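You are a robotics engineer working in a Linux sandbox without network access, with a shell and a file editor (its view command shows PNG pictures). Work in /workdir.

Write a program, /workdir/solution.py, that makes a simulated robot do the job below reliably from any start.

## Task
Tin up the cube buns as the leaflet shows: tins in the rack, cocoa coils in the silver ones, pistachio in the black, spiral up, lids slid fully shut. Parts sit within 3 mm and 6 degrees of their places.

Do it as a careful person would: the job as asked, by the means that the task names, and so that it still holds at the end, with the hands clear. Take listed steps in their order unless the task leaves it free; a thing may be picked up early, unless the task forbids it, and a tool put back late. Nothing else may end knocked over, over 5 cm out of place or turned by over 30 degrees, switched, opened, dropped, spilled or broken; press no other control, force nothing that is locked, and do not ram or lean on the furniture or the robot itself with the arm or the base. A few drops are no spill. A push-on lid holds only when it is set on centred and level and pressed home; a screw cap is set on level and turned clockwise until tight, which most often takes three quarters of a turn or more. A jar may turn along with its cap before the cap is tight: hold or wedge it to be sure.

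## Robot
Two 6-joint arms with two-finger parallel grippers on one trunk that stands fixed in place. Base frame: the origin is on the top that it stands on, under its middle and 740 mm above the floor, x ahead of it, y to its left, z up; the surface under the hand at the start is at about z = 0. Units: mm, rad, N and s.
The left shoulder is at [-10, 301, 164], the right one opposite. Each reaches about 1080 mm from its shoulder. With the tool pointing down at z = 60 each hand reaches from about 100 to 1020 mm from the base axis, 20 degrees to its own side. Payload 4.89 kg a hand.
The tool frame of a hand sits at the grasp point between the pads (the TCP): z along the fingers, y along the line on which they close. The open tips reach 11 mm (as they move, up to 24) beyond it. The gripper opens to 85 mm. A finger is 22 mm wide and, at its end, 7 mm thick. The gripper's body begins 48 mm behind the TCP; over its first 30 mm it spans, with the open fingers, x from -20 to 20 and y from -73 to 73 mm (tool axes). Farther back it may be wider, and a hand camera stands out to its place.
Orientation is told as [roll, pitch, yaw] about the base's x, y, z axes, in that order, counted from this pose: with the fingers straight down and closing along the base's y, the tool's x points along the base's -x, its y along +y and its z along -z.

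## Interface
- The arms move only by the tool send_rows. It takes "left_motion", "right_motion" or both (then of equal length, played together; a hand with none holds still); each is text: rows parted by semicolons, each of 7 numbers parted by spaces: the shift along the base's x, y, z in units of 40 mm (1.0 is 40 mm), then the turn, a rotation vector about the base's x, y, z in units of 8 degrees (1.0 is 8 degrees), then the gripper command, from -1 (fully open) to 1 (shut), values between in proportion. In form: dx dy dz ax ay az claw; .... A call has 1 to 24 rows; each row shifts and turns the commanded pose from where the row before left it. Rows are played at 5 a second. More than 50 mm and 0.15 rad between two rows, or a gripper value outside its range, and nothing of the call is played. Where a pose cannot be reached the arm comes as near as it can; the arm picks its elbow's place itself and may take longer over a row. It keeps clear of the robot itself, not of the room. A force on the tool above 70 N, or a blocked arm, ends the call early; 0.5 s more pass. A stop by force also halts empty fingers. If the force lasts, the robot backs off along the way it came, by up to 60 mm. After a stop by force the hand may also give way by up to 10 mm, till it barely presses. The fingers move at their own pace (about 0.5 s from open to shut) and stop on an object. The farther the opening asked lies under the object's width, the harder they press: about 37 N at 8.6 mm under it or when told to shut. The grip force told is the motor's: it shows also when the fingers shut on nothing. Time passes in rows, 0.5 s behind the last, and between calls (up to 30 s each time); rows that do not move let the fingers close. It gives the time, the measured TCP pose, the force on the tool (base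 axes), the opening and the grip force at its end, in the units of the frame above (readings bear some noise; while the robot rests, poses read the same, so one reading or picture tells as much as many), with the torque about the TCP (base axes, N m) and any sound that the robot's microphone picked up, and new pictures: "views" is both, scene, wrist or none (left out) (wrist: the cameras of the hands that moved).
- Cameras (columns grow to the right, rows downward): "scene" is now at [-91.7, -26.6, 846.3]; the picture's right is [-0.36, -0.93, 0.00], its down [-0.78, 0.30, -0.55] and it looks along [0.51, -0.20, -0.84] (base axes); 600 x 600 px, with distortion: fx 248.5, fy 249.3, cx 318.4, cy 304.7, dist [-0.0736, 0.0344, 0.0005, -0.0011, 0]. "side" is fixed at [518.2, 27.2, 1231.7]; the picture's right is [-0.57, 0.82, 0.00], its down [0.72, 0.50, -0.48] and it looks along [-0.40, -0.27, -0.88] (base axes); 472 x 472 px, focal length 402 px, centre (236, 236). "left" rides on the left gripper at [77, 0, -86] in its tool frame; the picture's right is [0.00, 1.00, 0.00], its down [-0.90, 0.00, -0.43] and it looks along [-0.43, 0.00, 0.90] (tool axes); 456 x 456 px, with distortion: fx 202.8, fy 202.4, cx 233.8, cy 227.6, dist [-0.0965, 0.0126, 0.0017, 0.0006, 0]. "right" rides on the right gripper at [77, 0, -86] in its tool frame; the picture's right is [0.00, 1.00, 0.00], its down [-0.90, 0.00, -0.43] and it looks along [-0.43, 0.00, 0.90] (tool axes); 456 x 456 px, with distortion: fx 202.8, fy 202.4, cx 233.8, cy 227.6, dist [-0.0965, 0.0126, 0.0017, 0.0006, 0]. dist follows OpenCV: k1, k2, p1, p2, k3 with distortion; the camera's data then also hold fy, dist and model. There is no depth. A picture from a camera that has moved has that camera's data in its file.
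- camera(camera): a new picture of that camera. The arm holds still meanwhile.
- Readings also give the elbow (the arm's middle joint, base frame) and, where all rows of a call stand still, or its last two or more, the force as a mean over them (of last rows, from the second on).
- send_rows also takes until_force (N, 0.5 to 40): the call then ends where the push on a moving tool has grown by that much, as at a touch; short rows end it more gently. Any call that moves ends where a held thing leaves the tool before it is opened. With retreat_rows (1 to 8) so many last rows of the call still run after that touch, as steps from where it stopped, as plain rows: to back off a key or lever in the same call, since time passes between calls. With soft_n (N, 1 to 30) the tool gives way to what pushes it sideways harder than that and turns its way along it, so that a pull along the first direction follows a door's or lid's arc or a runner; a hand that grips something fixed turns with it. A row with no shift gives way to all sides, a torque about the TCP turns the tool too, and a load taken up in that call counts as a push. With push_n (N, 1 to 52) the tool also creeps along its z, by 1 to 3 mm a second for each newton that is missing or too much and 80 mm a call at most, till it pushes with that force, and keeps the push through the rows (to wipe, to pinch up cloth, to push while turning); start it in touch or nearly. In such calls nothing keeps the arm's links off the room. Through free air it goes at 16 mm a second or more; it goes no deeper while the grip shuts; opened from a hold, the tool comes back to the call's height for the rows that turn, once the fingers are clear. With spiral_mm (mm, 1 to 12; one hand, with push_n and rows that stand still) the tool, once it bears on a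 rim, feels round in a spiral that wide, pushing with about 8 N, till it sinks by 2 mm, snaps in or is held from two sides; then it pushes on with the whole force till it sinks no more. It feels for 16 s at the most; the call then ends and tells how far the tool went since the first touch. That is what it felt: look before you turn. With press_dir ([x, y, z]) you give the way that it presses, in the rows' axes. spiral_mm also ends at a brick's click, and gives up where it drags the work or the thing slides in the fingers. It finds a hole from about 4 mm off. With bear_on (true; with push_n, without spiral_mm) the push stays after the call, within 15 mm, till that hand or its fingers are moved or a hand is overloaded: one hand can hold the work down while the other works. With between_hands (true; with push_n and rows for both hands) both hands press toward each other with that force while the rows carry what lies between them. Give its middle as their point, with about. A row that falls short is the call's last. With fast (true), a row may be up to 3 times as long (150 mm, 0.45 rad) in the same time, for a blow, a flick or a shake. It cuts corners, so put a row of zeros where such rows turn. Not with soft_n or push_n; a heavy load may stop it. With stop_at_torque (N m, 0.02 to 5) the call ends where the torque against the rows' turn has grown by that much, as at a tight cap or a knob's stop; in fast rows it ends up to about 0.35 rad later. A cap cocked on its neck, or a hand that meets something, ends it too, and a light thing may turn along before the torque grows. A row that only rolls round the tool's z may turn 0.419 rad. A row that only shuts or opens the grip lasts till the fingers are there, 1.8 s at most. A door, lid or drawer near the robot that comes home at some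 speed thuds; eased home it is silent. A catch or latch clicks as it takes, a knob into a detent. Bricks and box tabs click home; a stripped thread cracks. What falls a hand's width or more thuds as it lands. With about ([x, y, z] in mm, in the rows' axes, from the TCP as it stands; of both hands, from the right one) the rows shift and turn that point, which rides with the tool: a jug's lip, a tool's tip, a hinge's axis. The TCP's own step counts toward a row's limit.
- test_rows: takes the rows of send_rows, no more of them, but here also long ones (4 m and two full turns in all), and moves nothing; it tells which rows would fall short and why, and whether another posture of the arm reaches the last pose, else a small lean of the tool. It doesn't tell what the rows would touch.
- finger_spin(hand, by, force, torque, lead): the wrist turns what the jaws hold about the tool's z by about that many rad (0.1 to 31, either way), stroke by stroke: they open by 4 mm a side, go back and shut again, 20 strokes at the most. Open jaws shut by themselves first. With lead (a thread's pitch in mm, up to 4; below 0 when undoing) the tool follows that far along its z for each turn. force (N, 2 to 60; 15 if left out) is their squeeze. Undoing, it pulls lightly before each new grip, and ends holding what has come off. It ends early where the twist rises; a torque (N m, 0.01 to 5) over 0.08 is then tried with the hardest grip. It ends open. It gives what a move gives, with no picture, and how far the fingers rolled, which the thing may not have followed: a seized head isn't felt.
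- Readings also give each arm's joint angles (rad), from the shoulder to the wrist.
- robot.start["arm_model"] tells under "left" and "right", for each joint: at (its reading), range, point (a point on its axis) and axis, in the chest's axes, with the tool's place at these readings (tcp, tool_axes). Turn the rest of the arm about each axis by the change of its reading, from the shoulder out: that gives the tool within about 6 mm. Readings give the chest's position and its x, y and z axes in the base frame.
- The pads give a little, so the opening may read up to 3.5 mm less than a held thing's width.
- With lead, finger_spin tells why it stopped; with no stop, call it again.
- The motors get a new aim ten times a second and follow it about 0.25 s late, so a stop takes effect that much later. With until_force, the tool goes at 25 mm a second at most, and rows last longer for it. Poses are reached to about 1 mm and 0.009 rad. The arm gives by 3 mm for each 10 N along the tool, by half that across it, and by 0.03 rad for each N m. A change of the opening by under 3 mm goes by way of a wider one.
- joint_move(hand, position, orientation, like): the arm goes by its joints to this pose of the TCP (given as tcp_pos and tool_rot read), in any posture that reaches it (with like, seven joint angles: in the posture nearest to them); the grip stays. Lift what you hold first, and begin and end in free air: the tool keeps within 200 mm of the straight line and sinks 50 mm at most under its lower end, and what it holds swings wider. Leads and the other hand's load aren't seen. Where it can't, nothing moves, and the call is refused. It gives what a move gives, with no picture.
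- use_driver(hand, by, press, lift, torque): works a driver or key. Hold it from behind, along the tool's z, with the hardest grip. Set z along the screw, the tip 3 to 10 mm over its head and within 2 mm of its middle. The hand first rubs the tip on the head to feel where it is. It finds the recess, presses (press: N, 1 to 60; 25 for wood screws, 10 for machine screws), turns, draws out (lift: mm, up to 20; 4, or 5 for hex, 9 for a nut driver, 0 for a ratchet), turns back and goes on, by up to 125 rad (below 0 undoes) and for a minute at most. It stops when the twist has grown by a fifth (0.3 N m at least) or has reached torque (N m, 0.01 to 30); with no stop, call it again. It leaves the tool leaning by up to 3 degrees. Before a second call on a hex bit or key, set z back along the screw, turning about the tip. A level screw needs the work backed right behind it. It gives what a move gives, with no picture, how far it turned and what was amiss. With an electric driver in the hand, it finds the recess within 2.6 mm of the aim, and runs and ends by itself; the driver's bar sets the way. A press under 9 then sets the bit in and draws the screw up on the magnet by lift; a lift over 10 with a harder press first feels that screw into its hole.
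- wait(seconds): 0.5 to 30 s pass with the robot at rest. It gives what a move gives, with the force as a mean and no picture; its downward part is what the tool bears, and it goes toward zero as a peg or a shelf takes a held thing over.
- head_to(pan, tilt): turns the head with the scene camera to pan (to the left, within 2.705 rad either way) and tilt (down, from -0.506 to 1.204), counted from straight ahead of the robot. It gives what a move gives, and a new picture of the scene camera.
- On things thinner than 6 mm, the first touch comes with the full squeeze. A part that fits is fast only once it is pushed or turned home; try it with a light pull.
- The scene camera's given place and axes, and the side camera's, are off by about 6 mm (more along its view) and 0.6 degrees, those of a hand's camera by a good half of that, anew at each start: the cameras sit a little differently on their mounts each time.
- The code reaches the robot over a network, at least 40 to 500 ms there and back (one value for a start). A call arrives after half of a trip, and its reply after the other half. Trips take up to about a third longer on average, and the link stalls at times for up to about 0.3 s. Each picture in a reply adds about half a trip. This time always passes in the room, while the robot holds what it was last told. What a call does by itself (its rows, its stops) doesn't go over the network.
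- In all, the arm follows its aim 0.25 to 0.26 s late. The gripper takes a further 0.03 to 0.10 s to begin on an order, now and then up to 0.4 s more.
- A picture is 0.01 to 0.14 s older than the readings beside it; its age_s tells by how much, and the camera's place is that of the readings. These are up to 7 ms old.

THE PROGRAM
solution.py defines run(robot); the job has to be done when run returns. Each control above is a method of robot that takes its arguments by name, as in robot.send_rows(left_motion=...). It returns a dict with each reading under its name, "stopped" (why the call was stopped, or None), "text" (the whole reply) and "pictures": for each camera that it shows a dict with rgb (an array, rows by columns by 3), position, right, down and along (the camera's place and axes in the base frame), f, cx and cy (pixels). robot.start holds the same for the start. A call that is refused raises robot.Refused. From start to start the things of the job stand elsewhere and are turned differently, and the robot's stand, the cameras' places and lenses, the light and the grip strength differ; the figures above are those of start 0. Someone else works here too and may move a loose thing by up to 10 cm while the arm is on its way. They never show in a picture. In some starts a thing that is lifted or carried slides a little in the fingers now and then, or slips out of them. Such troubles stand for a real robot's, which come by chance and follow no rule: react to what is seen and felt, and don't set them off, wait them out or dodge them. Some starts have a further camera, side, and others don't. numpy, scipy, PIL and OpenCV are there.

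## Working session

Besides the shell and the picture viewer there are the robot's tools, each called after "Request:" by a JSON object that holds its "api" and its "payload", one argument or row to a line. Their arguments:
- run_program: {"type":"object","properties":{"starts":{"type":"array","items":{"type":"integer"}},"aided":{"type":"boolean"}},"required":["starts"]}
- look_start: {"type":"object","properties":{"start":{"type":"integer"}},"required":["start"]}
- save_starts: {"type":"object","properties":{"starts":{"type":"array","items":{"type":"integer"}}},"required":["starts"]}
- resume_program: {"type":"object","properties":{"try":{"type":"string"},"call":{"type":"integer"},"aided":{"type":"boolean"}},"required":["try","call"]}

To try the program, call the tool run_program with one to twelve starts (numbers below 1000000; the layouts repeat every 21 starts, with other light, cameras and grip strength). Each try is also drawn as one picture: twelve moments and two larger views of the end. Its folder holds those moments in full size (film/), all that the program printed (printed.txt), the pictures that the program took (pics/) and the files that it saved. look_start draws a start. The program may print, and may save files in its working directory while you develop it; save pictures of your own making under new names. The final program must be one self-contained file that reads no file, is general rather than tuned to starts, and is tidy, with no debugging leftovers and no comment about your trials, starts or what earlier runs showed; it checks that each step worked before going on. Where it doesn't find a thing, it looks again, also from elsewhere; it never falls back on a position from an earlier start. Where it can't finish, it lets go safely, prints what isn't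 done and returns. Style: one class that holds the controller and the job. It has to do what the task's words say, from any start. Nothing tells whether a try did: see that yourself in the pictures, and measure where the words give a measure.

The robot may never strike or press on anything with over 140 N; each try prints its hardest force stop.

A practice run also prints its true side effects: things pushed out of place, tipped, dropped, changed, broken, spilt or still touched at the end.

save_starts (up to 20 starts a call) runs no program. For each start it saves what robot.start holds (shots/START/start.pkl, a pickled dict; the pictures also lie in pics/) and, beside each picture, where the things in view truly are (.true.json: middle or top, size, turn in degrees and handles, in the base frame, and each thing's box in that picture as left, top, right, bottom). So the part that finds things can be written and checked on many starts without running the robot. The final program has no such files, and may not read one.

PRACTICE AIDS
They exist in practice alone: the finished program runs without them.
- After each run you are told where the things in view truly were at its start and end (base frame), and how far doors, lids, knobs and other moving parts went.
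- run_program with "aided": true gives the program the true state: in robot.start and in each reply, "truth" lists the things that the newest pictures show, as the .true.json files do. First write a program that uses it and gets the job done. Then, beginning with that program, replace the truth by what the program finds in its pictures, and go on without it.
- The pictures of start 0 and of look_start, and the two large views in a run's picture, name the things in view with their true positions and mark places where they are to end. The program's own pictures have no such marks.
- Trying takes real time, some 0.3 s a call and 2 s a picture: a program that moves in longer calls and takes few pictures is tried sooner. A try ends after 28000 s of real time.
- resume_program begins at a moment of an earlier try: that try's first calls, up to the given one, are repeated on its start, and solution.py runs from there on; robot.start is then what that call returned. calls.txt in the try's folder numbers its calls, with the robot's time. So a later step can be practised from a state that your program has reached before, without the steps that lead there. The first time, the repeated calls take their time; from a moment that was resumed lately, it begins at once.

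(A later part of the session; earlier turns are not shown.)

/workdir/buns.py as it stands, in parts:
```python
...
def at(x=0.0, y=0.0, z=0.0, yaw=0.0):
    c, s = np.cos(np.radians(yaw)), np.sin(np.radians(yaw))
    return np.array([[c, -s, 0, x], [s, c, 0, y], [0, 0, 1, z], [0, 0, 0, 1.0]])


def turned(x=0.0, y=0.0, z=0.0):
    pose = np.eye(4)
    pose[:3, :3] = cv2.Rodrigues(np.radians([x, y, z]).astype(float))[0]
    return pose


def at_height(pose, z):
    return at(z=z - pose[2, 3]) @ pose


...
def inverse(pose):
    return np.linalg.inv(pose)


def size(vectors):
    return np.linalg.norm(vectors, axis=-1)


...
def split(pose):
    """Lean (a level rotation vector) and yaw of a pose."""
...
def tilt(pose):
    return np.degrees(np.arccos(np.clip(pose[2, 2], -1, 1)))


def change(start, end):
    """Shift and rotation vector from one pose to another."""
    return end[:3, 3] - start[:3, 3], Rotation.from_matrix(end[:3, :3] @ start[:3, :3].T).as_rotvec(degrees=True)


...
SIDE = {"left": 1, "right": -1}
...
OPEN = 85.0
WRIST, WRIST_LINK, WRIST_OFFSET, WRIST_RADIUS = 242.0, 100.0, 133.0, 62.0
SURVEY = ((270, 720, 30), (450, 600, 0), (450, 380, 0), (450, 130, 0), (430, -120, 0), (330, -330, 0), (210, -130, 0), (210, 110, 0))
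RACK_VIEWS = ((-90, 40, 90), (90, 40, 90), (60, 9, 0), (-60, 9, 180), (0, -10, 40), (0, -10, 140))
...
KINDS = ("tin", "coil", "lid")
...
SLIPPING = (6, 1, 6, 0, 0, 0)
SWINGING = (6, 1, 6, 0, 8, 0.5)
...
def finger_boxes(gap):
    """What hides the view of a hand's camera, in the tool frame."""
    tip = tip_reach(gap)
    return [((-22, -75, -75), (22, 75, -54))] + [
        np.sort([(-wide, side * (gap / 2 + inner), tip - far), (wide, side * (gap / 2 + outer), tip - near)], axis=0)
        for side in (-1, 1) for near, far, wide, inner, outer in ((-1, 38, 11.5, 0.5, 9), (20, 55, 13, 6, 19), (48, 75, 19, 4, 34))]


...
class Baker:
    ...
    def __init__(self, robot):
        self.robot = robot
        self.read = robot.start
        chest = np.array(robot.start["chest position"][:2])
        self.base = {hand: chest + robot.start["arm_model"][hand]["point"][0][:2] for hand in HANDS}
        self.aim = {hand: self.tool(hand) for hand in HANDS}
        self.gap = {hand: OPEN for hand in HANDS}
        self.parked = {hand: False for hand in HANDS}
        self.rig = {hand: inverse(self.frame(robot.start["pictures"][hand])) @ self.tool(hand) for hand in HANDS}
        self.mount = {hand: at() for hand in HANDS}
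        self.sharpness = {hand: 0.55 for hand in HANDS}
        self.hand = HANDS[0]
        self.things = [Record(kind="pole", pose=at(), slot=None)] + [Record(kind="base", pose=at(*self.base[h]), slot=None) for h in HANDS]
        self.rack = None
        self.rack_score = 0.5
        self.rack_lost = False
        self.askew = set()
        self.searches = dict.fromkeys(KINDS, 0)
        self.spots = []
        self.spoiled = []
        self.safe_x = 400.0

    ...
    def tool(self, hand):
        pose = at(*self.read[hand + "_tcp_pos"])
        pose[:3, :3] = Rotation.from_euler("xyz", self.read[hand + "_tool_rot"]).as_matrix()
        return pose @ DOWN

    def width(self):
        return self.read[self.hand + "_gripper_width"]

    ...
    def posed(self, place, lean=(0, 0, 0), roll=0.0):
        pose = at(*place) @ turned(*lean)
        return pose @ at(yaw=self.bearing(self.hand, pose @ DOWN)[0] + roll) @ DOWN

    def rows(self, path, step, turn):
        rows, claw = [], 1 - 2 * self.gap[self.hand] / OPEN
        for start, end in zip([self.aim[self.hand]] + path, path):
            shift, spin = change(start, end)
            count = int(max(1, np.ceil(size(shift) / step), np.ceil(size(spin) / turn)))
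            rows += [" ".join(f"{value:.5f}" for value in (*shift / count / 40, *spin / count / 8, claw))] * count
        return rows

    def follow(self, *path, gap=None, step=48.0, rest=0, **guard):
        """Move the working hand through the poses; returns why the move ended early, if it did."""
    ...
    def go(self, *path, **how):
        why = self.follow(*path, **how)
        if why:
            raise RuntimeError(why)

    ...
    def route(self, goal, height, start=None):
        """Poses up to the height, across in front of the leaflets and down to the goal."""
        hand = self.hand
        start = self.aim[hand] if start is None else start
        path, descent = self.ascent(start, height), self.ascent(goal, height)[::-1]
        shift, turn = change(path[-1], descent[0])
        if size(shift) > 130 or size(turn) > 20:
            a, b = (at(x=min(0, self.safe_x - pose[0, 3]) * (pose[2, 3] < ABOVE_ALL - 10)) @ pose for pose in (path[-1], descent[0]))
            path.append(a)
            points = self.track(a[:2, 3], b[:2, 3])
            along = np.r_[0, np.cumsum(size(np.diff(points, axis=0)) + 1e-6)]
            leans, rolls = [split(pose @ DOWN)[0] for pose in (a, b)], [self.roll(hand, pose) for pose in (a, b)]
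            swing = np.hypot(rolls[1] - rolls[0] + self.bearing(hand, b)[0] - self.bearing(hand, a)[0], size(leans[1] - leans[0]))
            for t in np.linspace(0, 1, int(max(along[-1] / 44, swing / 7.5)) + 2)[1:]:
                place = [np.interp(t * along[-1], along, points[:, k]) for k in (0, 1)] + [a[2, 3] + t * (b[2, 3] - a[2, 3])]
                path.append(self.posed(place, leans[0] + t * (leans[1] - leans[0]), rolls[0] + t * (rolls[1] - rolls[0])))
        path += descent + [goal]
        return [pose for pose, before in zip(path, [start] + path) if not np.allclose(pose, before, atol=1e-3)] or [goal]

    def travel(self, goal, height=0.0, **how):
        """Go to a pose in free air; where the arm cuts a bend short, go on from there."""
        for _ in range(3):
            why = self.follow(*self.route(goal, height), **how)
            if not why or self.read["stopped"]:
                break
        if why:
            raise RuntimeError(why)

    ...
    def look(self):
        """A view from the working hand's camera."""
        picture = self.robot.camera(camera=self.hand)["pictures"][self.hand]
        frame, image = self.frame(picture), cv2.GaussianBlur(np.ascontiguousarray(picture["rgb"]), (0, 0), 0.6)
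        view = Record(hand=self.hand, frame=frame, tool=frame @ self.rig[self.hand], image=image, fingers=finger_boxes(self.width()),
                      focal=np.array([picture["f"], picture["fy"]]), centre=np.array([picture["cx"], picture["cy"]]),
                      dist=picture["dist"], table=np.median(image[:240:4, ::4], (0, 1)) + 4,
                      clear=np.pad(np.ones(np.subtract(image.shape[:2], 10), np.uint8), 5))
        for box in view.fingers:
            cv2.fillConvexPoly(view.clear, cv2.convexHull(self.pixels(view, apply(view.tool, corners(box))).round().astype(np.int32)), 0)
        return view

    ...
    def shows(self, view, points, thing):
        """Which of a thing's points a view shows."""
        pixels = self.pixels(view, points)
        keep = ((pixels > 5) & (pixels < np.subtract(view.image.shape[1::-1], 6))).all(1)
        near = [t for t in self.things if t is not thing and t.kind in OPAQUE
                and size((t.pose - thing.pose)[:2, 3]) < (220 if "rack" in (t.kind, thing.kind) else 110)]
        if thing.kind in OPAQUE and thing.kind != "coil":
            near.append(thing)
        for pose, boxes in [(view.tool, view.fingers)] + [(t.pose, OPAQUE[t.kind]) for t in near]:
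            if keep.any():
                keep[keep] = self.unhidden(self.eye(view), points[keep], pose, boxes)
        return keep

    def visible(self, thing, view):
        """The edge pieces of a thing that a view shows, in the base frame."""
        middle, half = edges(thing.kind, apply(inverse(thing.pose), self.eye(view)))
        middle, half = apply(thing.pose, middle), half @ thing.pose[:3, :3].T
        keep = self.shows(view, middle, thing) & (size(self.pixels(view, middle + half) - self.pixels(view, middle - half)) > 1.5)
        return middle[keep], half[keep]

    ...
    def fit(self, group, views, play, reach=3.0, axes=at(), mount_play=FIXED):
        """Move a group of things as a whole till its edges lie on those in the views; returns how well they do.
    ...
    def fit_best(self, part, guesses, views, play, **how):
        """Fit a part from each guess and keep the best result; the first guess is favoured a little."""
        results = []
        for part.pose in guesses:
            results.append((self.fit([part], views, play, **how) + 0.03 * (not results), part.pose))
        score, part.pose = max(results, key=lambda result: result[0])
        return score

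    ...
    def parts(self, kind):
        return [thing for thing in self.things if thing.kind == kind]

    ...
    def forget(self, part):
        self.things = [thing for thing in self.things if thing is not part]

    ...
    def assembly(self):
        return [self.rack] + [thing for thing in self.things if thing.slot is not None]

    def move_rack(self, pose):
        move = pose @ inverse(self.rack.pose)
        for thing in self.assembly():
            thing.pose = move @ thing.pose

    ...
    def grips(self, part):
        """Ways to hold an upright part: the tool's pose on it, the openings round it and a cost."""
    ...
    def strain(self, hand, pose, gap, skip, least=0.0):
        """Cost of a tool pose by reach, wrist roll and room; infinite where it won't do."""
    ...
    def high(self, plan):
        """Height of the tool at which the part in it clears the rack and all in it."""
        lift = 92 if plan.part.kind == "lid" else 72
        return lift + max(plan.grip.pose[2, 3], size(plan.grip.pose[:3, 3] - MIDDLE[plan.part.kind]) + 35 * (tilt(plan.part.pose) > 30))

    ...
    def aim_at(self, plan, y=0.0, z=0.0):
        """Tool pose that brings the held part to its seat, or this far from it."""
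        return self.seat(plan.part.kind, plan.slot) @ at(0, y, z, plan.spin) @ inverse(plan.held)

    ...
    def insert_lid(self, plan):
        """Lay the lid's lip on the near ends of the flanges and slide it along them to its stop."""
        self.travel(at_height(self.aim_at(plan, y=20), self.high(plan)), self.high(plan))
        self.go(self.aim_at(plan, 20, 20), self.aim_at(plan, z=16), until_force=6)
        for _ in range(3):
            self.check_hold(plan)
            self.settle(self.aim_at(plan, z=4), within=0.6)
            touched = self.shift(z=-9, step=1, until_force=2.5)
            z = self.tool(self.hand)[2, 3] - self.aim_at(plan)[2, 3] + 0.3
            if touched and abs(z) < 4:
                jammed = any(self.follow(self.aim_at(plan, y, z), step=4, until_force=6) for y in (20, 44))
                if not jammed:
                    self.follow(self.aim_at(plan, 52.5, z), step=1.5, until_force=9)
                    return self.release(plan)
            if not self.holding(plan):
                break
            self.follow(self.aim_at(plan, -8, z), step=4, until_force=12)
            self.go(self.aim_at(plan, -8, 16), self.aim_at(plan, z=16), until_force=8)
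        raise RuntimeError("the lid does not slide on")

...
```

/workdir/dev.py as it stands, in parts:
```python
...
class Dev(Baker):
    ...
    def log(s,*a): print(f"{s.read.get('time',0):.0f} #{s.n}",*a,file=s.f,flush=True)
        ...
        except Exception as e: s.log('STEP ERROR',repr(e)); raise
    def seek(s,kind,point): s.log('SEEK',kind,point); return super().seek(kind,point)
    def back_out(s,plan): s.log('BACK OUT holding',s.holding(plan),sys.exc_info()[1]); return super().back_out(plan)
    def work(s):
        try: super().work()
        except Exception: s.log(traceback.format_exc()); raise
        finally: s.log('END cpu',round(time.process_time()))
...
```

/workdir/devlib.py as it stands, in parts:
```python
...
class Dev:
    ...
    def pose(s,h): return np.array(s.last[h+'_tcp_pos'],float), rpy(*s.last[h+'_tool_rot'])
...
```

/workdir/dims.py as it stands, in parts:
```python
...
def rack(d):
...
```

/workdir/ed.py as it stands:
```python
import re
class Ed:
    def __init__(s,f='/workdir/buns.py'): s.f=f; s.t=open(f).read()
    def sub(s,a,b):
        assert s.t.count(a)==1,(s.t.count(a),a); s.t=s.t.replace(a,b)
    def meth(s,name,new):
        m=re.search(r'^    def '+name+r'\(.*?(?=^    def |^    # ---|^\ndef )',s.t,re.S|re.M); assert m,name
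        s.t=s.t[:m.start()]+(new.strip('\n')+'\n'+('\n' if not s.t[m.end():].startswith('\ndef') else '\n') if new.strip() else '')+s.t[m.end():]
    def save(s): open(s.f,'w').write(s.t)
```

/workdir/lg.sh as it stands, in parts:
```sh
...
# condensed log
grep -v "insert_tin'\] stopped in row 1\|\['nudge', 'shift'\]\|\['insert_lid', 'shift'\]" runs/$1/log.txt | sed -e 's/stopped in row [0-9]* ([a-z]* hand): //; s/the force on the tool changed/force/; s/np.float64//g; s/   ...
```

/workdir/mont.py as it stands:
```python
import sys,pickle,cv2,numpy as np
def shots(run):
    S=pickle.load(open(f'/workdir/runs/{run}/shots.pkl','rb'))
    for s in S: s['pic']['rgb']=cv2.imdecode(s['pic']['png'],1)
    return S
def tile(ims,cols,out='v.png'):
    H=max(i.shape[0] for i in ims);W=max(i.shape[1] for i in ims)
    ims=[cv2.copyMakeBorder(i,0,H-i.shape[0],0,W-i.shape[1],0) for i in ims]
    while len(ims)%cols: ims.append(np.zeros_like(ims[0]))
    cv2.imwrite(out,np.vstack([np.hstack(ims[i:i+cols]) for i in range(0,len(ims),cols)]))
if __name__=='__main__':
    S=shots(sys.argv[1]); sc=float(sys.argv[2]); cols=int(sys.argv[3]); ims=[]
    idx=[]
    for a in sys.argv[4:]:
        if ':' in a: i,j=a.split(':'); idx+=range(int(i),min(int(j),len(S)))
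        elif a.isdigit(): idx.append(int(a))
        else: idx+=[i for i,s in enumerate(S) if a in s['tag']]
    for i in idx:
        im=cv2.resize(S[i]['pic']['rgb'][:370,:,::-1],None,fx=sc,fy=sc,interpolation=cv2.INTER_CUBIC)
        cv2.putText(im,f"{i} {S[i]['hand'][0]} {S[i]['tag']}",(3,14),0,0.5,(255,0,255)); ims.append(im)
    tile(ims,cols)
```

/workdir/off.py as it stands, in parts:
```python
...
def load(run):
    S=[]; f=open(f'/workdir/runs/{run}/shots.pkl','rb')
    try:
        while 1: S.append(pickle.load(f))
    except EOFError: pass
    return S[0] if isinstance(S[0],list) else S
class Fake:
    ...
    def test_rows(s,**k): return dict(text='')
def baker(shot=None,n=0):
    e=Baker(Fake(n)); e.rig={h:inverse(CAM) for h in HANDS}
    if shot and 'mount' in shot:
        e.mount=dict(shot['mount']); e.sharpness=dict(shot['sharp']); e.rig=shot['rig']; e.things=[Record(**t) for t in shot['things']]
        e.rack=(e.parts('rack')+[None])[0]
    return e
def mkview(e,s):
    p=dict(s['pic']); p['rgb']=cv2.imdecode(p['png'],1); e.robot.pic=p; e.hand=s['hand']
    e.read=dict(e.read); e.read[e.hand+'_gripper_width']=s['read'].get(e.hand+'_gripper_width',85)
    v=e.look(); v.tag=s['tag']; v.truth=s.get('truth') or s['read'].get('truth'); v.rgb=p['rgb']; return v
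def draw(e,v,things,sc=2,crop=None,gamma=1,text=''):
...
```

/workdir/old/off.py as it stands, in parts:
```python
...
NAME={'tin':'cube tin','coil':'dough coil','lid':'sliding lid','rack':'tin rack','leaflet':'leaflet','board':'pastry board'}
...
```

```bash
cd /workdir; cat t17.py; cat > t25.py <<'EOF'
from off import *
import os,re
if not os.path.exists('lidholds.pkl') or len(sys.argv)>1:
    D=[]
    for run in sorted(glob.glob('runs/01[78]_*')+glob.glob('runs/020_*')):
        S=load(run[5:]); L=open(run+'/log.txt').read(); kind=None
        for line in L.split('\n'):
            m=re.search(r'PLAN (\w+) \((\S+?),(\S+?),.* -> (\d) \w+ lean (\d+)/(\d+) w (\d+)',line)
            if m: kind=m.groups()
            m=re.match(r'\d+ #(\d+) +hold',line)
            if m: D.append((run[5:],int(m.group(1))-1,kind,S[int(m.group(1))-1],line))
    pickle.dump(D,open('lidholds.pkl','wb'))
D=pickle.load(open('lidholds.pkl','rb')); print(len(D))
for run,n,k,s,line in D:
    if k[0]=='lid' and int(re.search(r'tilt(\d+)',line).group(1))>=2: print(run,n,k,line[:150])
EOF
python t25.py
```

```text
import glob,re,sys
for run in sorted(sum([glob.glob(f'runs/{a}_*') for a in sys.argv[1:]],[])):
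    L=open(run+'/log.txt').read().split('PLAN ')
    for b in L:
        if not b.startswith('lid') or ' hold' not in b: continue
        lean=re.search(r'lean (\d+)/(\d+) w (\d+)',b).groups(); ins=re.search(r'inspect .*? t(\d+)\)',b).group(1)
        h=re.findall(r'#(\d+) +hold q(\S+) \[(.*?)\] \[(.*?)\].*?ERR\[.*?\] tilt(\d+)',b)
        if not h: continue
        print(run[5:],'#'+h[0][0],'lean',lean[1],'w',lean[2],'insp t',ins,'dz',h[0][2].split()[2],'roll',[x[3].split()[1] for x in h],'true',[x[4] for x in h],'jams',b.count('genexpr'))
298
017_start0 103 ('lid', '114.7', '-301.4', '1', '30', '30', '3') 514 #104   hold q0.80 [-1.4  0.1 -2. ] [ 0.  -4.2  0. ] w 2.9 rack q0.98 [0. 0.] ERR[0.  0.3 0.3] tilt4
018_start28 84 ('lid', '288.5', '-232.0', '0', '0', '0', '3') 458 #85   hold q0.76 [ 0.3  0.3 -0.8] [-0.1 -2.2 -0. ] w 2.7 rack q0.78 [0. 0.] ERR[-0.7  0.1  1.7] tilt2 tin ERR[0.2 0.3 0. ] tilt0
018_start31 80 ('lid', '262.4', '-107.0', '0', '15', '15', '3') 446 #81   hold q0.88 [-0.5  0.1 -2.9] [-0.  -1.9  0.2] w 3.0 rack q0.72 [ 1.5 -0.7] ERR[-0.5  0.4  1.5] tilt2 tin ERR[ 0.7 -0.2  0. ] tilt0
018_start31 81 ('lid', '262.4', '-107.0', '0', '15', '15', '3') 458 #82   hold q0.86 [-0.8  0.3 -2.3] [-0.  -2.2  0.2] w 3.0 rack q0.78 [0.9 0.4] ERR[0.4 0.1 0.9] tilt2 tin ERR[0.4 0.3 0. ] tilt0
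018_start31 89 ('lid', '262.1', '-107.1', '0', '30', '30', '3') 526 #90   hold q0.90 [ 0.1  0.6 -0.9] [-0.1 -1.9 -0. ] w 3.0 rack q0.72 [1.2 0.6] ERR[-0.4  0.   1.2] tilt2 tin ERR[0.3 0.8 0. ] tilt0
018_start31 90 ('lid', '262.1', '-107.1', '0', '30', '30', '3') 538 #91   hold q0.91 [ 0.3  0.6 -0.7] [ 0.1 -1.8 -0.1] w 3.0 rack q0.71 [0. 0.] ERR[-0.2 -0.1  1. ] tilt3 tin ERR[-1.7  0.8  0. ] tilt0
018_start31 102 ('lid', '260.0', '52.7', '1', '30', '30', '3') 647 #103   hold q0.82 [-0.8 -0.  -1.4] [-0.   0.6  0.2] w 2.6 rack q0.68 [-0.  0.] ERR[-0.2  0.2  0.3] tilt2 tin ERR[ 0.6 -0.4  0. ] tilt0
018_start31 103 ('lid', '260.0', '52.7', '1', '30', '30', '3') 657 #104   hold q0.80 [-0.6  0.4 -1.5] [0.1 2.  0.3] w 2.6 rack q0.64 [2.4 0.8] ERR[0.1 0.4 0.7] tilt2 tin ERR[0.1 0.3 0. ] tilt0
018_start35 89 ('lid', '324.6', '-510.0', '2', '15', '15', '3') 485 #90   hold q0.88 [-0.3 -0.2 -1.1] [ 0.1 -2.4  0.4] w 2.6 rack q0.61 [-0.  0.] ERR[-0.3 -0.8  1.1] tilt2 tin ERR[-0.7 -0.1  0. ] tilt0
018_start35 90 ('lid', '324.6', '-510.0', '2', '15', '15', '3') 494 #91   hold q0.88 [-0.5 -0.  -1. ] [-0.  -2.6  0.5] w 2.6 rack q0.58 [ 2.2 -0.3] ERR[ 0.4 -0.3  0. ] tilt2 tin ERR[0.8 0.8 0. ] tilt0
018_start36 91 ('lid', '225.0', '-194.7', '2', '15', '15', '3') 506 #92   hold q0.83 [-0.6  0.6 -0.9] [ 0.1 -2.7 -0.3] w 3.0 rack q0.71 [ 1.7 -0.3] ERR[ 0.7 -0.8  0.1] tilt3 tin ERR[-0.9  0.   0. ] tilt0
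018_start38 89 ('lid', '239.0', '-237.6', '3', '15', '15', '3') 634 #90   hold q0.86 [-0.7  0.  -0.5] [ 0.  -2.4  0.1] w 2.8 rack q0.69 [2.1 0.6] ERR[-0.  -0.7  1.2] tilt2 tin ERR[-0.8  0.3  0. ] tilt0
018_start38 90 ('lid', '239.0', '-237.6', '3', '15', '15', '3') 645 #91   hold q0.84 [-1.1  0.4 -0.3] [ 0.  -2.5  0.2] w 2.8 rack q0.75 [ 1.  -0.2] ERR[ 0.5 -0.1  0.7] tilt2 tin ERR[-0.2  0.1  0. ] tilt0
020_start8 94 ('lid', '145.0', '-642.7', '0', '30', '30', '3') 541 #95   hold q0.75 [-0.7 -0.4  3.3] [ 0.1 -0.1  0. ] w 2.7 rack q0.90 [ 0. -0.] ERR[ 0.1  0.8 -0.8] tilt5 tin ERR[ 0.6 -0.5  0. ] tilt0
020_start8 99 ('lid', '210.7', '-243.4', '0', '34', '30', '3') 574 #100   hold q0.72 [-2.   0.1  3. ] [ 0.  -0.2 -0. ] w 3.1 rack q0.82 [0. 0.] ERR[ 0.1  0.7 -0.4] tilt3 tin ERR[0.2 0.  0. ] tilt0
020_start8 100 ('lid', '210.7', '-243.4', '0', '34', '30', '3') 584 #101   hold q0.71 [-2.  -0.5  2.2] [ 0.  -0.2 -0.1] w 2.8 rack q0.82 [2.4 1.3] ERR[ 0.   0.4 -0.3] tilt3 tin ERR[-0.6  0.4  0. ] tilt0
020_start8 101 ('lid', '210.7', '-243.4', '0', '34', '30', '3') 596 #102   hold q0.75 [-2.4 -0.2  2.6] [ 0.1 -0.1  0. ] w 2.7 rack q0.80 [1.  0.5] ERR[-0.2  1.  -0.1] tilt3 tin ERR[-0.6 -0.   0. ] tilt0
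```

```bash
cd /workdir; cat > t26.py <<'EOF'
from off import *
D=pickle.load(open('lidholds.pkl','rb')); ims=[]
for run,n,k,s,line in D:
    if (run,n) in [('020_start8',94),('020_start8',99),('020_start8',108),('018_start35',89),('017_start0',103),('018_start38',88)]:
        e=baker(s); v=mkview(e,s); lid=Record(kind='lid',pose=at(),slot=None,sort=None)
        old=min([p for p in e.parts('lid') if p.slot is None],key=lambda t:size(t.pose[:2,3]-(float(k[1]),float(k[2])))); e.forget(old); e.things.append(lid)
        seat=e.seat('lid',int(k[3]))
        g=min([g for g in e.grips(lid) if g.width==int(k[6])],key=lambda g:size(change(seat@g.pose,v.tool)[1])); held=inverse(g.pose)
        out=[]
        for roll in range(-8,9,1):
            q=e.fit_best(lid,[v.tool@at(x,0,z)@turned(y=roll)@held for x,z in((0,0),(4,0),(-4,0),(0,4),(0,-4))],[v],SLIPPING,axes=v.tool); out.append(q)
        qq=e.fit_best(lid,[v.tool@at(x,0,z)@turned(y=t)@held for x,z,t in ((0, 0, 0), (5, 0, 0), (-5, 0, 0), (0, 5, 0), (0, 0, 7), (0, 0, -7))],[v],SWINGING,axes=v.tool)
        print(run,n,line.split('tilt')[1][:2],np.round(out,2),'%.2f'%qq,change(held,inverse(v.tool)@lid.pose)[1])
        ims.append(draw(e,v,[lid],2.2,crop=100,text=f'{run} {n}'))
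tile(ims,3)
EOF
python t26.py
```

```text
017_start0 103 4 [0.72 0.76 0.77 0.78 0.79 0.77 0.75 0.71 0.7  0.65 0.66 0.62 0.62 0.57 0.57 0.59 0.58] 0.80 [ 0.   -4.15  0.12]
018_start35 89 2  [0.83 0.86 0.89 0.88 0.87 0.88 0.89 0.84 0.81 0.77 0.72 0.7  0.71 0.71 0.7  0.7  0.69] 0.90 [ 0.   -1.64  0.12]
018_start38 88 0  [0.73 0.77 0.79 0.85 0.87 0.88 0.89 0.88 0.86 0.81 0.77 0.73 0.71 0.68 0.65 0.61 0.59] 0.89 [-0.   -1.84  0.01]
020_start8 94 5  [0.65 0.67 0.69 0.71 0.7  0.74 0.76 0.76 0.77 0.78 0.78 0.76 0.74 0.72 0.74 0.8  0.81] 0.80 [-0.    1.63  0.14]
020_start8 99 3  [0.62 0.64 0.64 0.67 0.7  0.72 0.76 0.75 0.77 0.77 0.75 0.74 0.71 0.7  0.7  0.74 0.73] 0.79 [-0.    0.53  0.14]
020_start8 108 0  [0.71 0.8  0.8  0.83 0.85 0.84 0.86 0.85 0.83 0.8  0.8  0.73 0.69 0.63 0.64 0.63 0.63] 0.86 [ 0.   -1.42  0.18]
```

View /workdir/v.png

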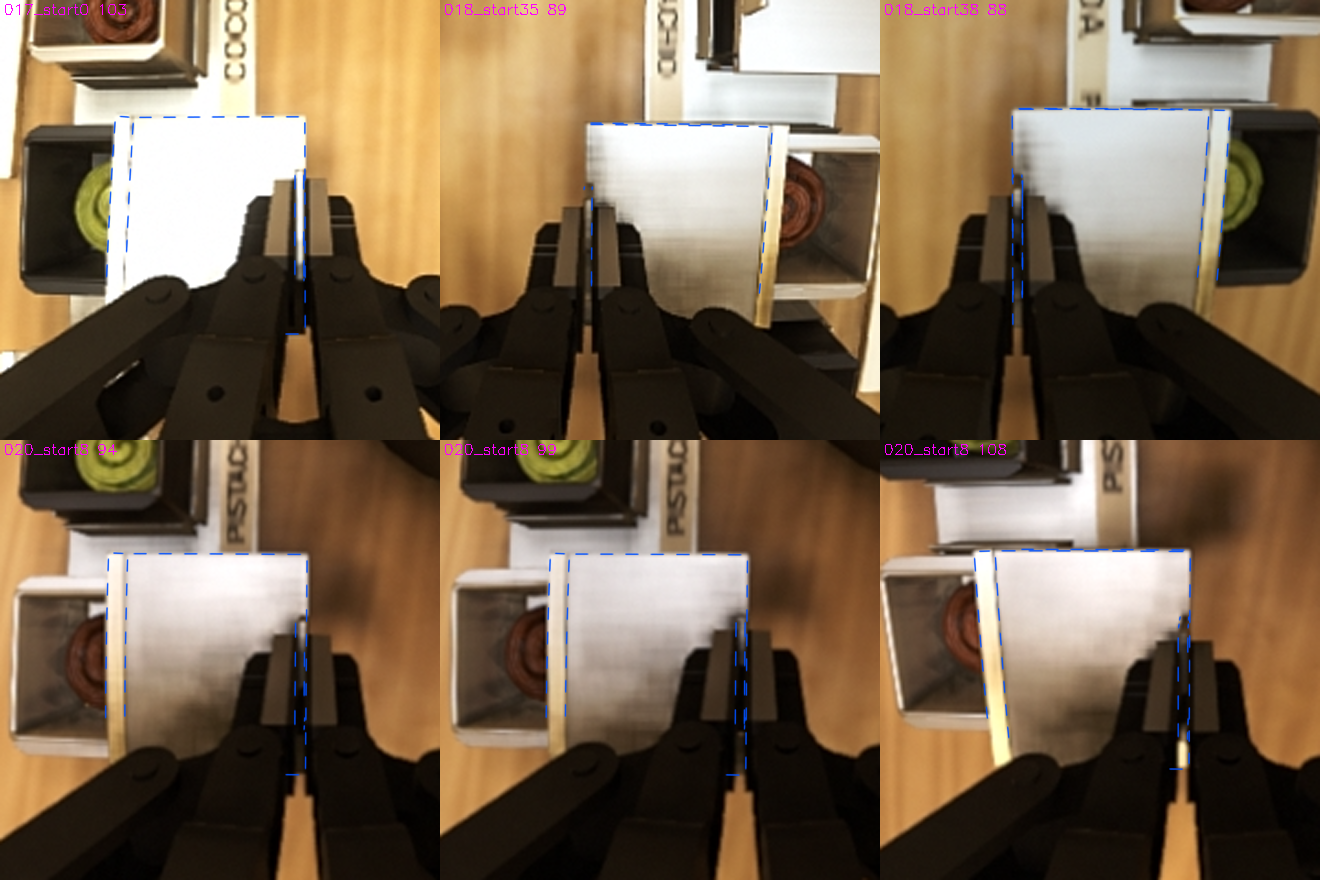

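```bash
cd /workdir; cat > e2.py <<'EOF'
from ed import Ed
e=Ed()
e.sub('''                path.append(self.posed(place, leans[0] + t * (leans[1] - leans[0]), rolls[0] + t * (rolls[1] - rolls[0])))
''','''                pose = self.posed(place, leans[0] + t * (leans[1] - leans[0]), rolls[0] + t * (rolls[1] - rolls[0]))
                dip = min(tilt(pose @ inverse(a)), tilt(pose @ inverse(b)), 45)
                path.append(at(z=dip) @ pose)
''')
e.sub('''        """Poses up to the height, across in front of the leaflets and down to the goal."""''',
'''        """Poses up to the height, across in front of the leaflets and down to the goal; higher where a load tilts."""''')
e.sub('''        for _ in range(3):
            why = self.follow(*self.route(goal, height), **how)
''','''        for skipped in range(4):
            why = self.follow(*self.route(goal, height)[skipped:] or [goal], **how)
''')
e.sub('''        view = Record(hand=self.hand, frame=frame, tool=frame @ self.rig[self.hand], image=image, fingers=finger_boxes(self.width()),
''','''        shoulder = at(*self.base[self.hand], yaw=np.degrees(self.read[self.hand + "_joint angles"][0]) - 90 * SIDE[self.hand])
        view = Record(hand=self.hand, frame=frame, tool=frame @ self.rig[self.hand], image=image, fingers=finger_boxes(self.width()),
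                      shoulder=shoulder,
''')
e.sub("for pose, boxes in [(view.tool, view.fingers)] + [","for pose, boxes in [(view.tool, view.fingers), (view.shoulder, SHOULDER)] + [")
e.sub("SURVEY = (","SHOULDER = [((-58, -58, 0), (58, 58, 230)), ((0, -60, 104), (205, 60, 226))]\nSURVEY = (")
e.sub("        self.go(self.aim_at(plan, 20, 20), self.aim_at(plan, z=16), until_force=6)\n","        self.follow(self.aim_at(plan, 20, 20), self.aim_at(plan, z=16), until_force=6)\n")
e.save()
t=open('off.py').read()
t=t.replace("e.read=dict(e.read); e.read[e.hand+'_gripper_width']","e.read=dict(e.read); e.read[e.hand+'_joint angles']=s['read'].get(e.hand+'_joint angles',[0]); e.read[e.hand+'_gripper_width']")
open('off.py','w').write(t)
EOF
python e2.py; python off.py 020_start8 1 3 30 113 156 155 127 126
cat > t27.py <<'EOF'
from off import *
D=pickle.load(open('lidholds.pkl','rb')); R=[]
rng=np.random.default_rng(0)
for run,n,k,s,line in D:
    if not(k[0]=='lid' or run=='020_start8' or n%3==0): continue
    e=baker(s); v=mkview(e,s); e.rack=e.parts('rack')[0]
    p=min([p for p in e.parts(k[0]) if p.slot is None],key=lambda t:min(size(t.pose[:2,3]-(float(k[1]),float(k[2]))),size(t.pose[:2,3]-v.tool[:2,3])))
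    t=min([t for t in s['truth'] if NAME[k[0]] in t['name']],key=lambda t:size(t['centre']-v.tool[:3,3]))
    p.pose=at(*t['centre'],yaw=t['yaw'])@at(z=-{'tin':28,'coil':13.7,'lid':12.7}[k[0]])
    b=e.rack.pose; cnt=sum(len(e.visible(t,v)[0]) for t in e.assembly())
    q=e.fit(e.assembly(),[v],(3,3,0,0,0,1),4); out=[]
    for d in (12,25,60):
        a=rng.uniform(0,6.28); e.move_rack(at(d*np.cos(a),d*np.sin(a))@b); q1=e.fit(e.assembly(),[v],(3,3,0,0,0,1),4)
        e.move_rack(at(d*np.cos(a),d*np.sin(a))@b); e.fit(e.assembly(),[v],(10,10,0,0,0,3),14); q2=e.fit(e.assembly(),[v],(3,3,0,0,0,1),4); out+=[q1,q2,size(change(b,e.rack.pose)[0])]
    R.append([cnt,q]+out)
    if q<0.62: print(run,n,k[0],k[4:],cnt,np.round(R[-1][1:],2))
R=np.array(R); print(len(R)); print(np.percentile(R,[0,5,25,50,75,95,100],axis=0))
EOF
python t27.py
```

```text
018_start25 93 lid ('30', '30', '70') 93 [ 0.57  0.39  0.57  1.26  0.23  0.35 20.5   0.51  0.31 55.32]
018_start31 45 tin ('30', '30', '56') 133 [ 0.57  0.21  0.27  8.01  0.24  0.3  10.92  0.38  0.28 56.63]
018_start35 89 lid ('15', '15', '3') 205 [ 0.61  0.33  0.61  0.65  0.28  0.39  6.38  0.21  0.3  69.97]
018_start35 90 lid ('15', '15', '3') 208 [ 0.58  0.28  0.58  2.22  0.18  0.31 11.23  0.17  0.25 65.21]
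018_start39 85 lid ('30', '30', '3') 217 [ 0.6   0.3   0.59  0.92  0.18  0.27 15.    0.17  0.23 59.23]
020_start11 87 lid ('30', '30', '70') 268 [ 0.58  0.44  0.58  0.59  0.18  0.58  0.57  0.08  0.16 68.54]
020_start16 92 lid ('30', '30', '3') 140 [ 0.58  0.31  0.58  0.4   0.3   0.3  21.42  0.16  0.15 68.54]
020_start19 89 lid ('30', '30', '70') 82 [ 0.62  0.42  0.62  0.96  0.36  0.44 38.34  0.33  0.4  61.92]
020_start8 141 lid ('30', '30', '70') 196 [ 0.48  0.37  0.48  1.88  0.32  0.34 17.43  0.19  0.2  68.35]
020_start8 142 lid ('30', '30', '70') 193 [ 0.56  0.35  0.56  0.33  0.23  0.23 16.42  0.2   0.2  64.8 ]
191
[[ 22.     0.48   0.17   0.27   0.06   0.13   0.19   0.06   0.     0.    38.93]
 [ 65.     0.62   0.25   0.59   0.19   0.16   0.25   0.45   0.1    0.12  50.71]
 [105.     0.71   0.32   0.71   0.5    0.21   0.32   8.13   0.14   0.17  55.72]
 [147.     0.79   0.38   0.79   0.85   0.25   0.39  17.33   0.18   0.2   58.07]
 [178.     0.87   0.45   0.87   1.24   0.31   0.62  24.2    0.24   0.27  63.54]
 [230.     1.08   0.63   1.08   2.68   0.45   1.02  30.13   0.37   0.44  70.87]
 [342.     1.16   0.89   1.16  15.8    0.81   1.1   38.34   0.54   0.62  74.81]]
```

View /workdir/v.png

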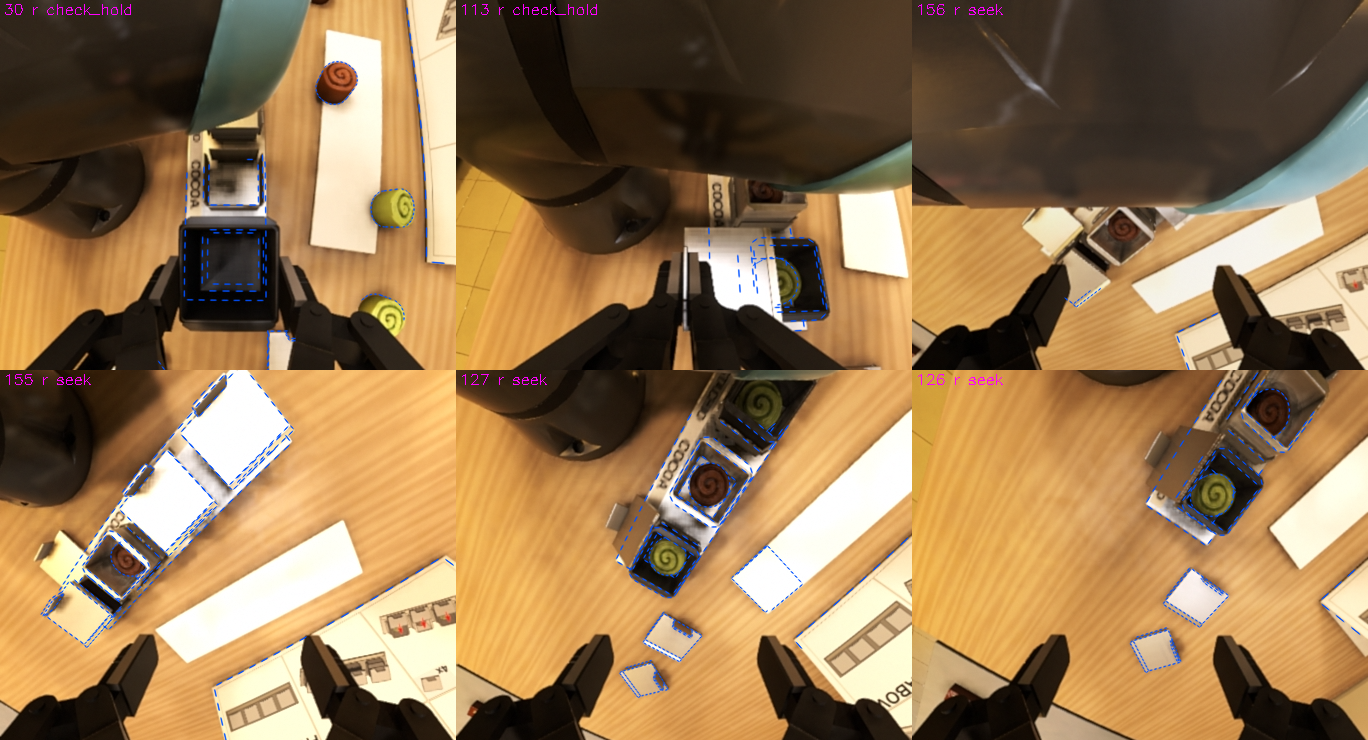

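```bash
cd /workdir; sed -i 's/self.rack_score = 0.5$/self.rack_score = 0.45/' buns.py; for r in runs/01[2-8]_* runs/020_*; do [ -f $r/log.txt ] && grep -h -B2 -A3 "BACK OUT.*left the tool" $r/log.txt | grep "stop\|discover\|content\|CONTENT" | sed -e 's/stopped in row [0-9]* ([a-z]* hand): //; s/np.float64//g; s/  */ /g; s/; the commanded.* \[/ [/' | cut -c1-150 | sed "s|^|${r#runs/} |"; done; grep -l "left the tool" runs/*/printed.txt | wc -l; ls runs | wc -l
```

```text
017_start0 156 #35 stop ['grasp', 'go'] the held thing left the tool; [138.1 162.8 123.8] F [-0.1 1.1 0. ] w 0.2 []
017_start0 156 #35 BACK OUT holding False the held thing left the tool; the commanded pose is now the measured one
017_start0 164 #39 discover tin ['(169.8,163.1,31.0 y-169 t86) s1 q0.95 l-0.3 ERR[-1.3 0.5 5.1] tilt0'] cpu 2.6
017_start0 444 #92 stop ['insert_lid', 'travel'] the held thing left the tool; [ 262.7 -368.7 129.9] F [0.6 0. 1.1] w 0.0 []
017_start0 444 #92 BACK OUT holding False the held thing left the tool; the commanded pose is now the measured one
017_start0 454 #96 discover lid ['(246.5,-396.9,0.0 y152 t0) sNone q1.00 l0.5 ERR[-0.5 -0.9 -0.3] tilt0'] cpu 3.2
018_start26 173 #35 stop ['insert_tin', 'travel'] the held thing left the tool; [346.3 181.8 124.1] F [-0.4 0.4 0. ] w 0.0 []
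018_start26 173 #35 BACK OUT holding False the held thing left the tool; the commanded pose is now the measured one
018_start26 185 #39 discover tin ['(357.3,220.1,0.0 y19 t0) s1 q1.03 l-1.9 ERR[0.3 0.1 0. ] tilt0'] cpu 3.4
018_start26 548 #95 stop ['insert_lid', 'travel'] the held thing left the tool; [ 56.9 -234.3 133.8] F [ 0.1 0. -0.2] w 0.2 []
018_start26 548 #95 BACK OUT holding False the held thing left the tool; the commanded pose is now the measured one
018_start26 559 #99 discover lid ['(13.1,-251.5,0.0 y-105 t0) sNone q1.04 l0.0 ERR[ 0.1 0.5 -0.3] tilt0'] cpu 2.9
018_start28 572 #99 stop ['insert_lid', 'travel'] the held thing left the tool; [ 171.2 -300.9 132.6] F [-0.1 -0.1 0.5] w 0.1 []
018_start28 572 #99 BACK OUT holding False the held thing left the tool; the commanded pose is now the measured one
018_start28 584 #103 discover lid ['(163.1,-322.5,0.0 y-145 t0) sNone q1.08 l0.1 ERR[-0.9 0.5 -0.3] tilt0'] cpu 2.9
018_start36 248 #50 stop ['insert_coil', 'travel'] the held thing left the tool; [324. 267.5 111.6] F [-0.5 0. -0.3] w 35.9 []
018_start36 248 #50 BACK OUT holding False the held thing left the tool; the commanded pose is now the measured one
018_start36 258 #54 discover coil ['(324.2,282.0,0.0 y0 t0) s1 q0.68 l-0.1 ERR[-0.8 -0. -0.3] tilt0'] cpu 1.3
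020_start23 490 #87 stop ['grasp', 'go'] the held thing left the tool; [ 239. -445.2 112.8] F [ 0.1 -0.9 -0.2] w 0.3 []
020_start23 490 #87 BACK OUT holding False the held thing left the tool; the commanded pose is now the measured one
13
55
```

```bash
cd /workdir; cat > chaos.py <<'EOF'
"""Practice only: drops parts on purpose to exercise the recovery steps."""
from dev import *
class Chaos(Dev):
    MODE='tumble'; PROB=0.5; PER=2
    def __init__(s,robot):
        super().__init__(robot)
        s.rng=np.random.default_rng(int(abs(robot.start['left_tcp_pos'][0]*10+robot.start['right_tcp_pos'][1]*1000)+1e4*abs(robot.start['pictures']['left']['cx'])))
        s.left=dict.fromkeys(KINDS,s.PER)
    def grasp(s,plan):
        super().grasp(plan)
        k=plan.part.kind
        if plan.slot is None or not s.left[k] or s.rng.random()>s.PROB or getattr(s,'pouring',0): return
        s.left[k]-=1; mode=s.MODE if isinstance(s.MODE,str) else s.rng.choice(s.MODE)
        if mode=='tumble':
            here=s.aim[s.hand]; up=at(z=25)@here; s.follow(up)
            for _ in range(10):
                a=s.rng.uniform(45,110)*s.rng.choice([-1,1]); ax=np.array([[0,1,0],[0,1,0],[1,0,0]][s.rng.integers(3)])
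                g=up@turned(*a*ax)
                if np.isfinite(s.strain(s.hand,g,OPEN,[plan.part],10)) and 'fall short' not in s.robot.test_rows(**{s.hand+'_motion':';'.join(s.rows([g],4000,180))})['text']: break
            else: return
            s.follow(g); s.follow(gap=OPEN,rest=2); s.follow(up); s.log('CHAOS tumble',k,round(a),ax)
        else:
            goal=at_height(s.aim_at(plan,y=20*(k=='lid')),s.high(plan))
            if mode=='near': goal=at(*s.rng.normal(0,14,2))@goal
            path=s.route(goal,s.high(plan)); n=len(path) if mode=='near' else int(s.rng.integers(max(1,len(path)-5),len(path)+1))
            s.follow(*path[:n]); s.follow(*path[n:n+1],gap=OPEN); s.log('CHAOS drop',k,mode,s.tool(s.hand)[:3,3])
        raise RuntimeError('the held thing left the tool (practice drop)')
    def pouring_plans(s,slot): s.pouring=1; return super().pouring_plans(slot)
    def choose(s,kind): s.pouring=0; return super().choose(kind)
EOF
python - <<'EOF'
t=open('/workdir/dev.py').read()
t=t.replace("""    def seek(s,kind,point): s.log('SEEK',kind,point); return super().seek(kind,point)""","""    def seek(s,kind,point):
        s.log('SEEK',kind,point); super().seek(kind,point)
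        s.log('  truth',[(t['centre'],t['tilt']) for t in s.truth if NAME[kind] in t['name'] and size(np.subtract(t['centre'],point)[:2])<200])""")
open('/workdir/dev.py','w').write(t)
EOF
cat > solution.py <<'EOF'
import sys; sys.path.insert(0,'/workdir')
from chaos import Chaos
def run(robot):
    Chaos.MODE='tumble'; Chaos.PROB=0.6
    Chaos(robot).work()
EOF
```

```text
(no output)
```

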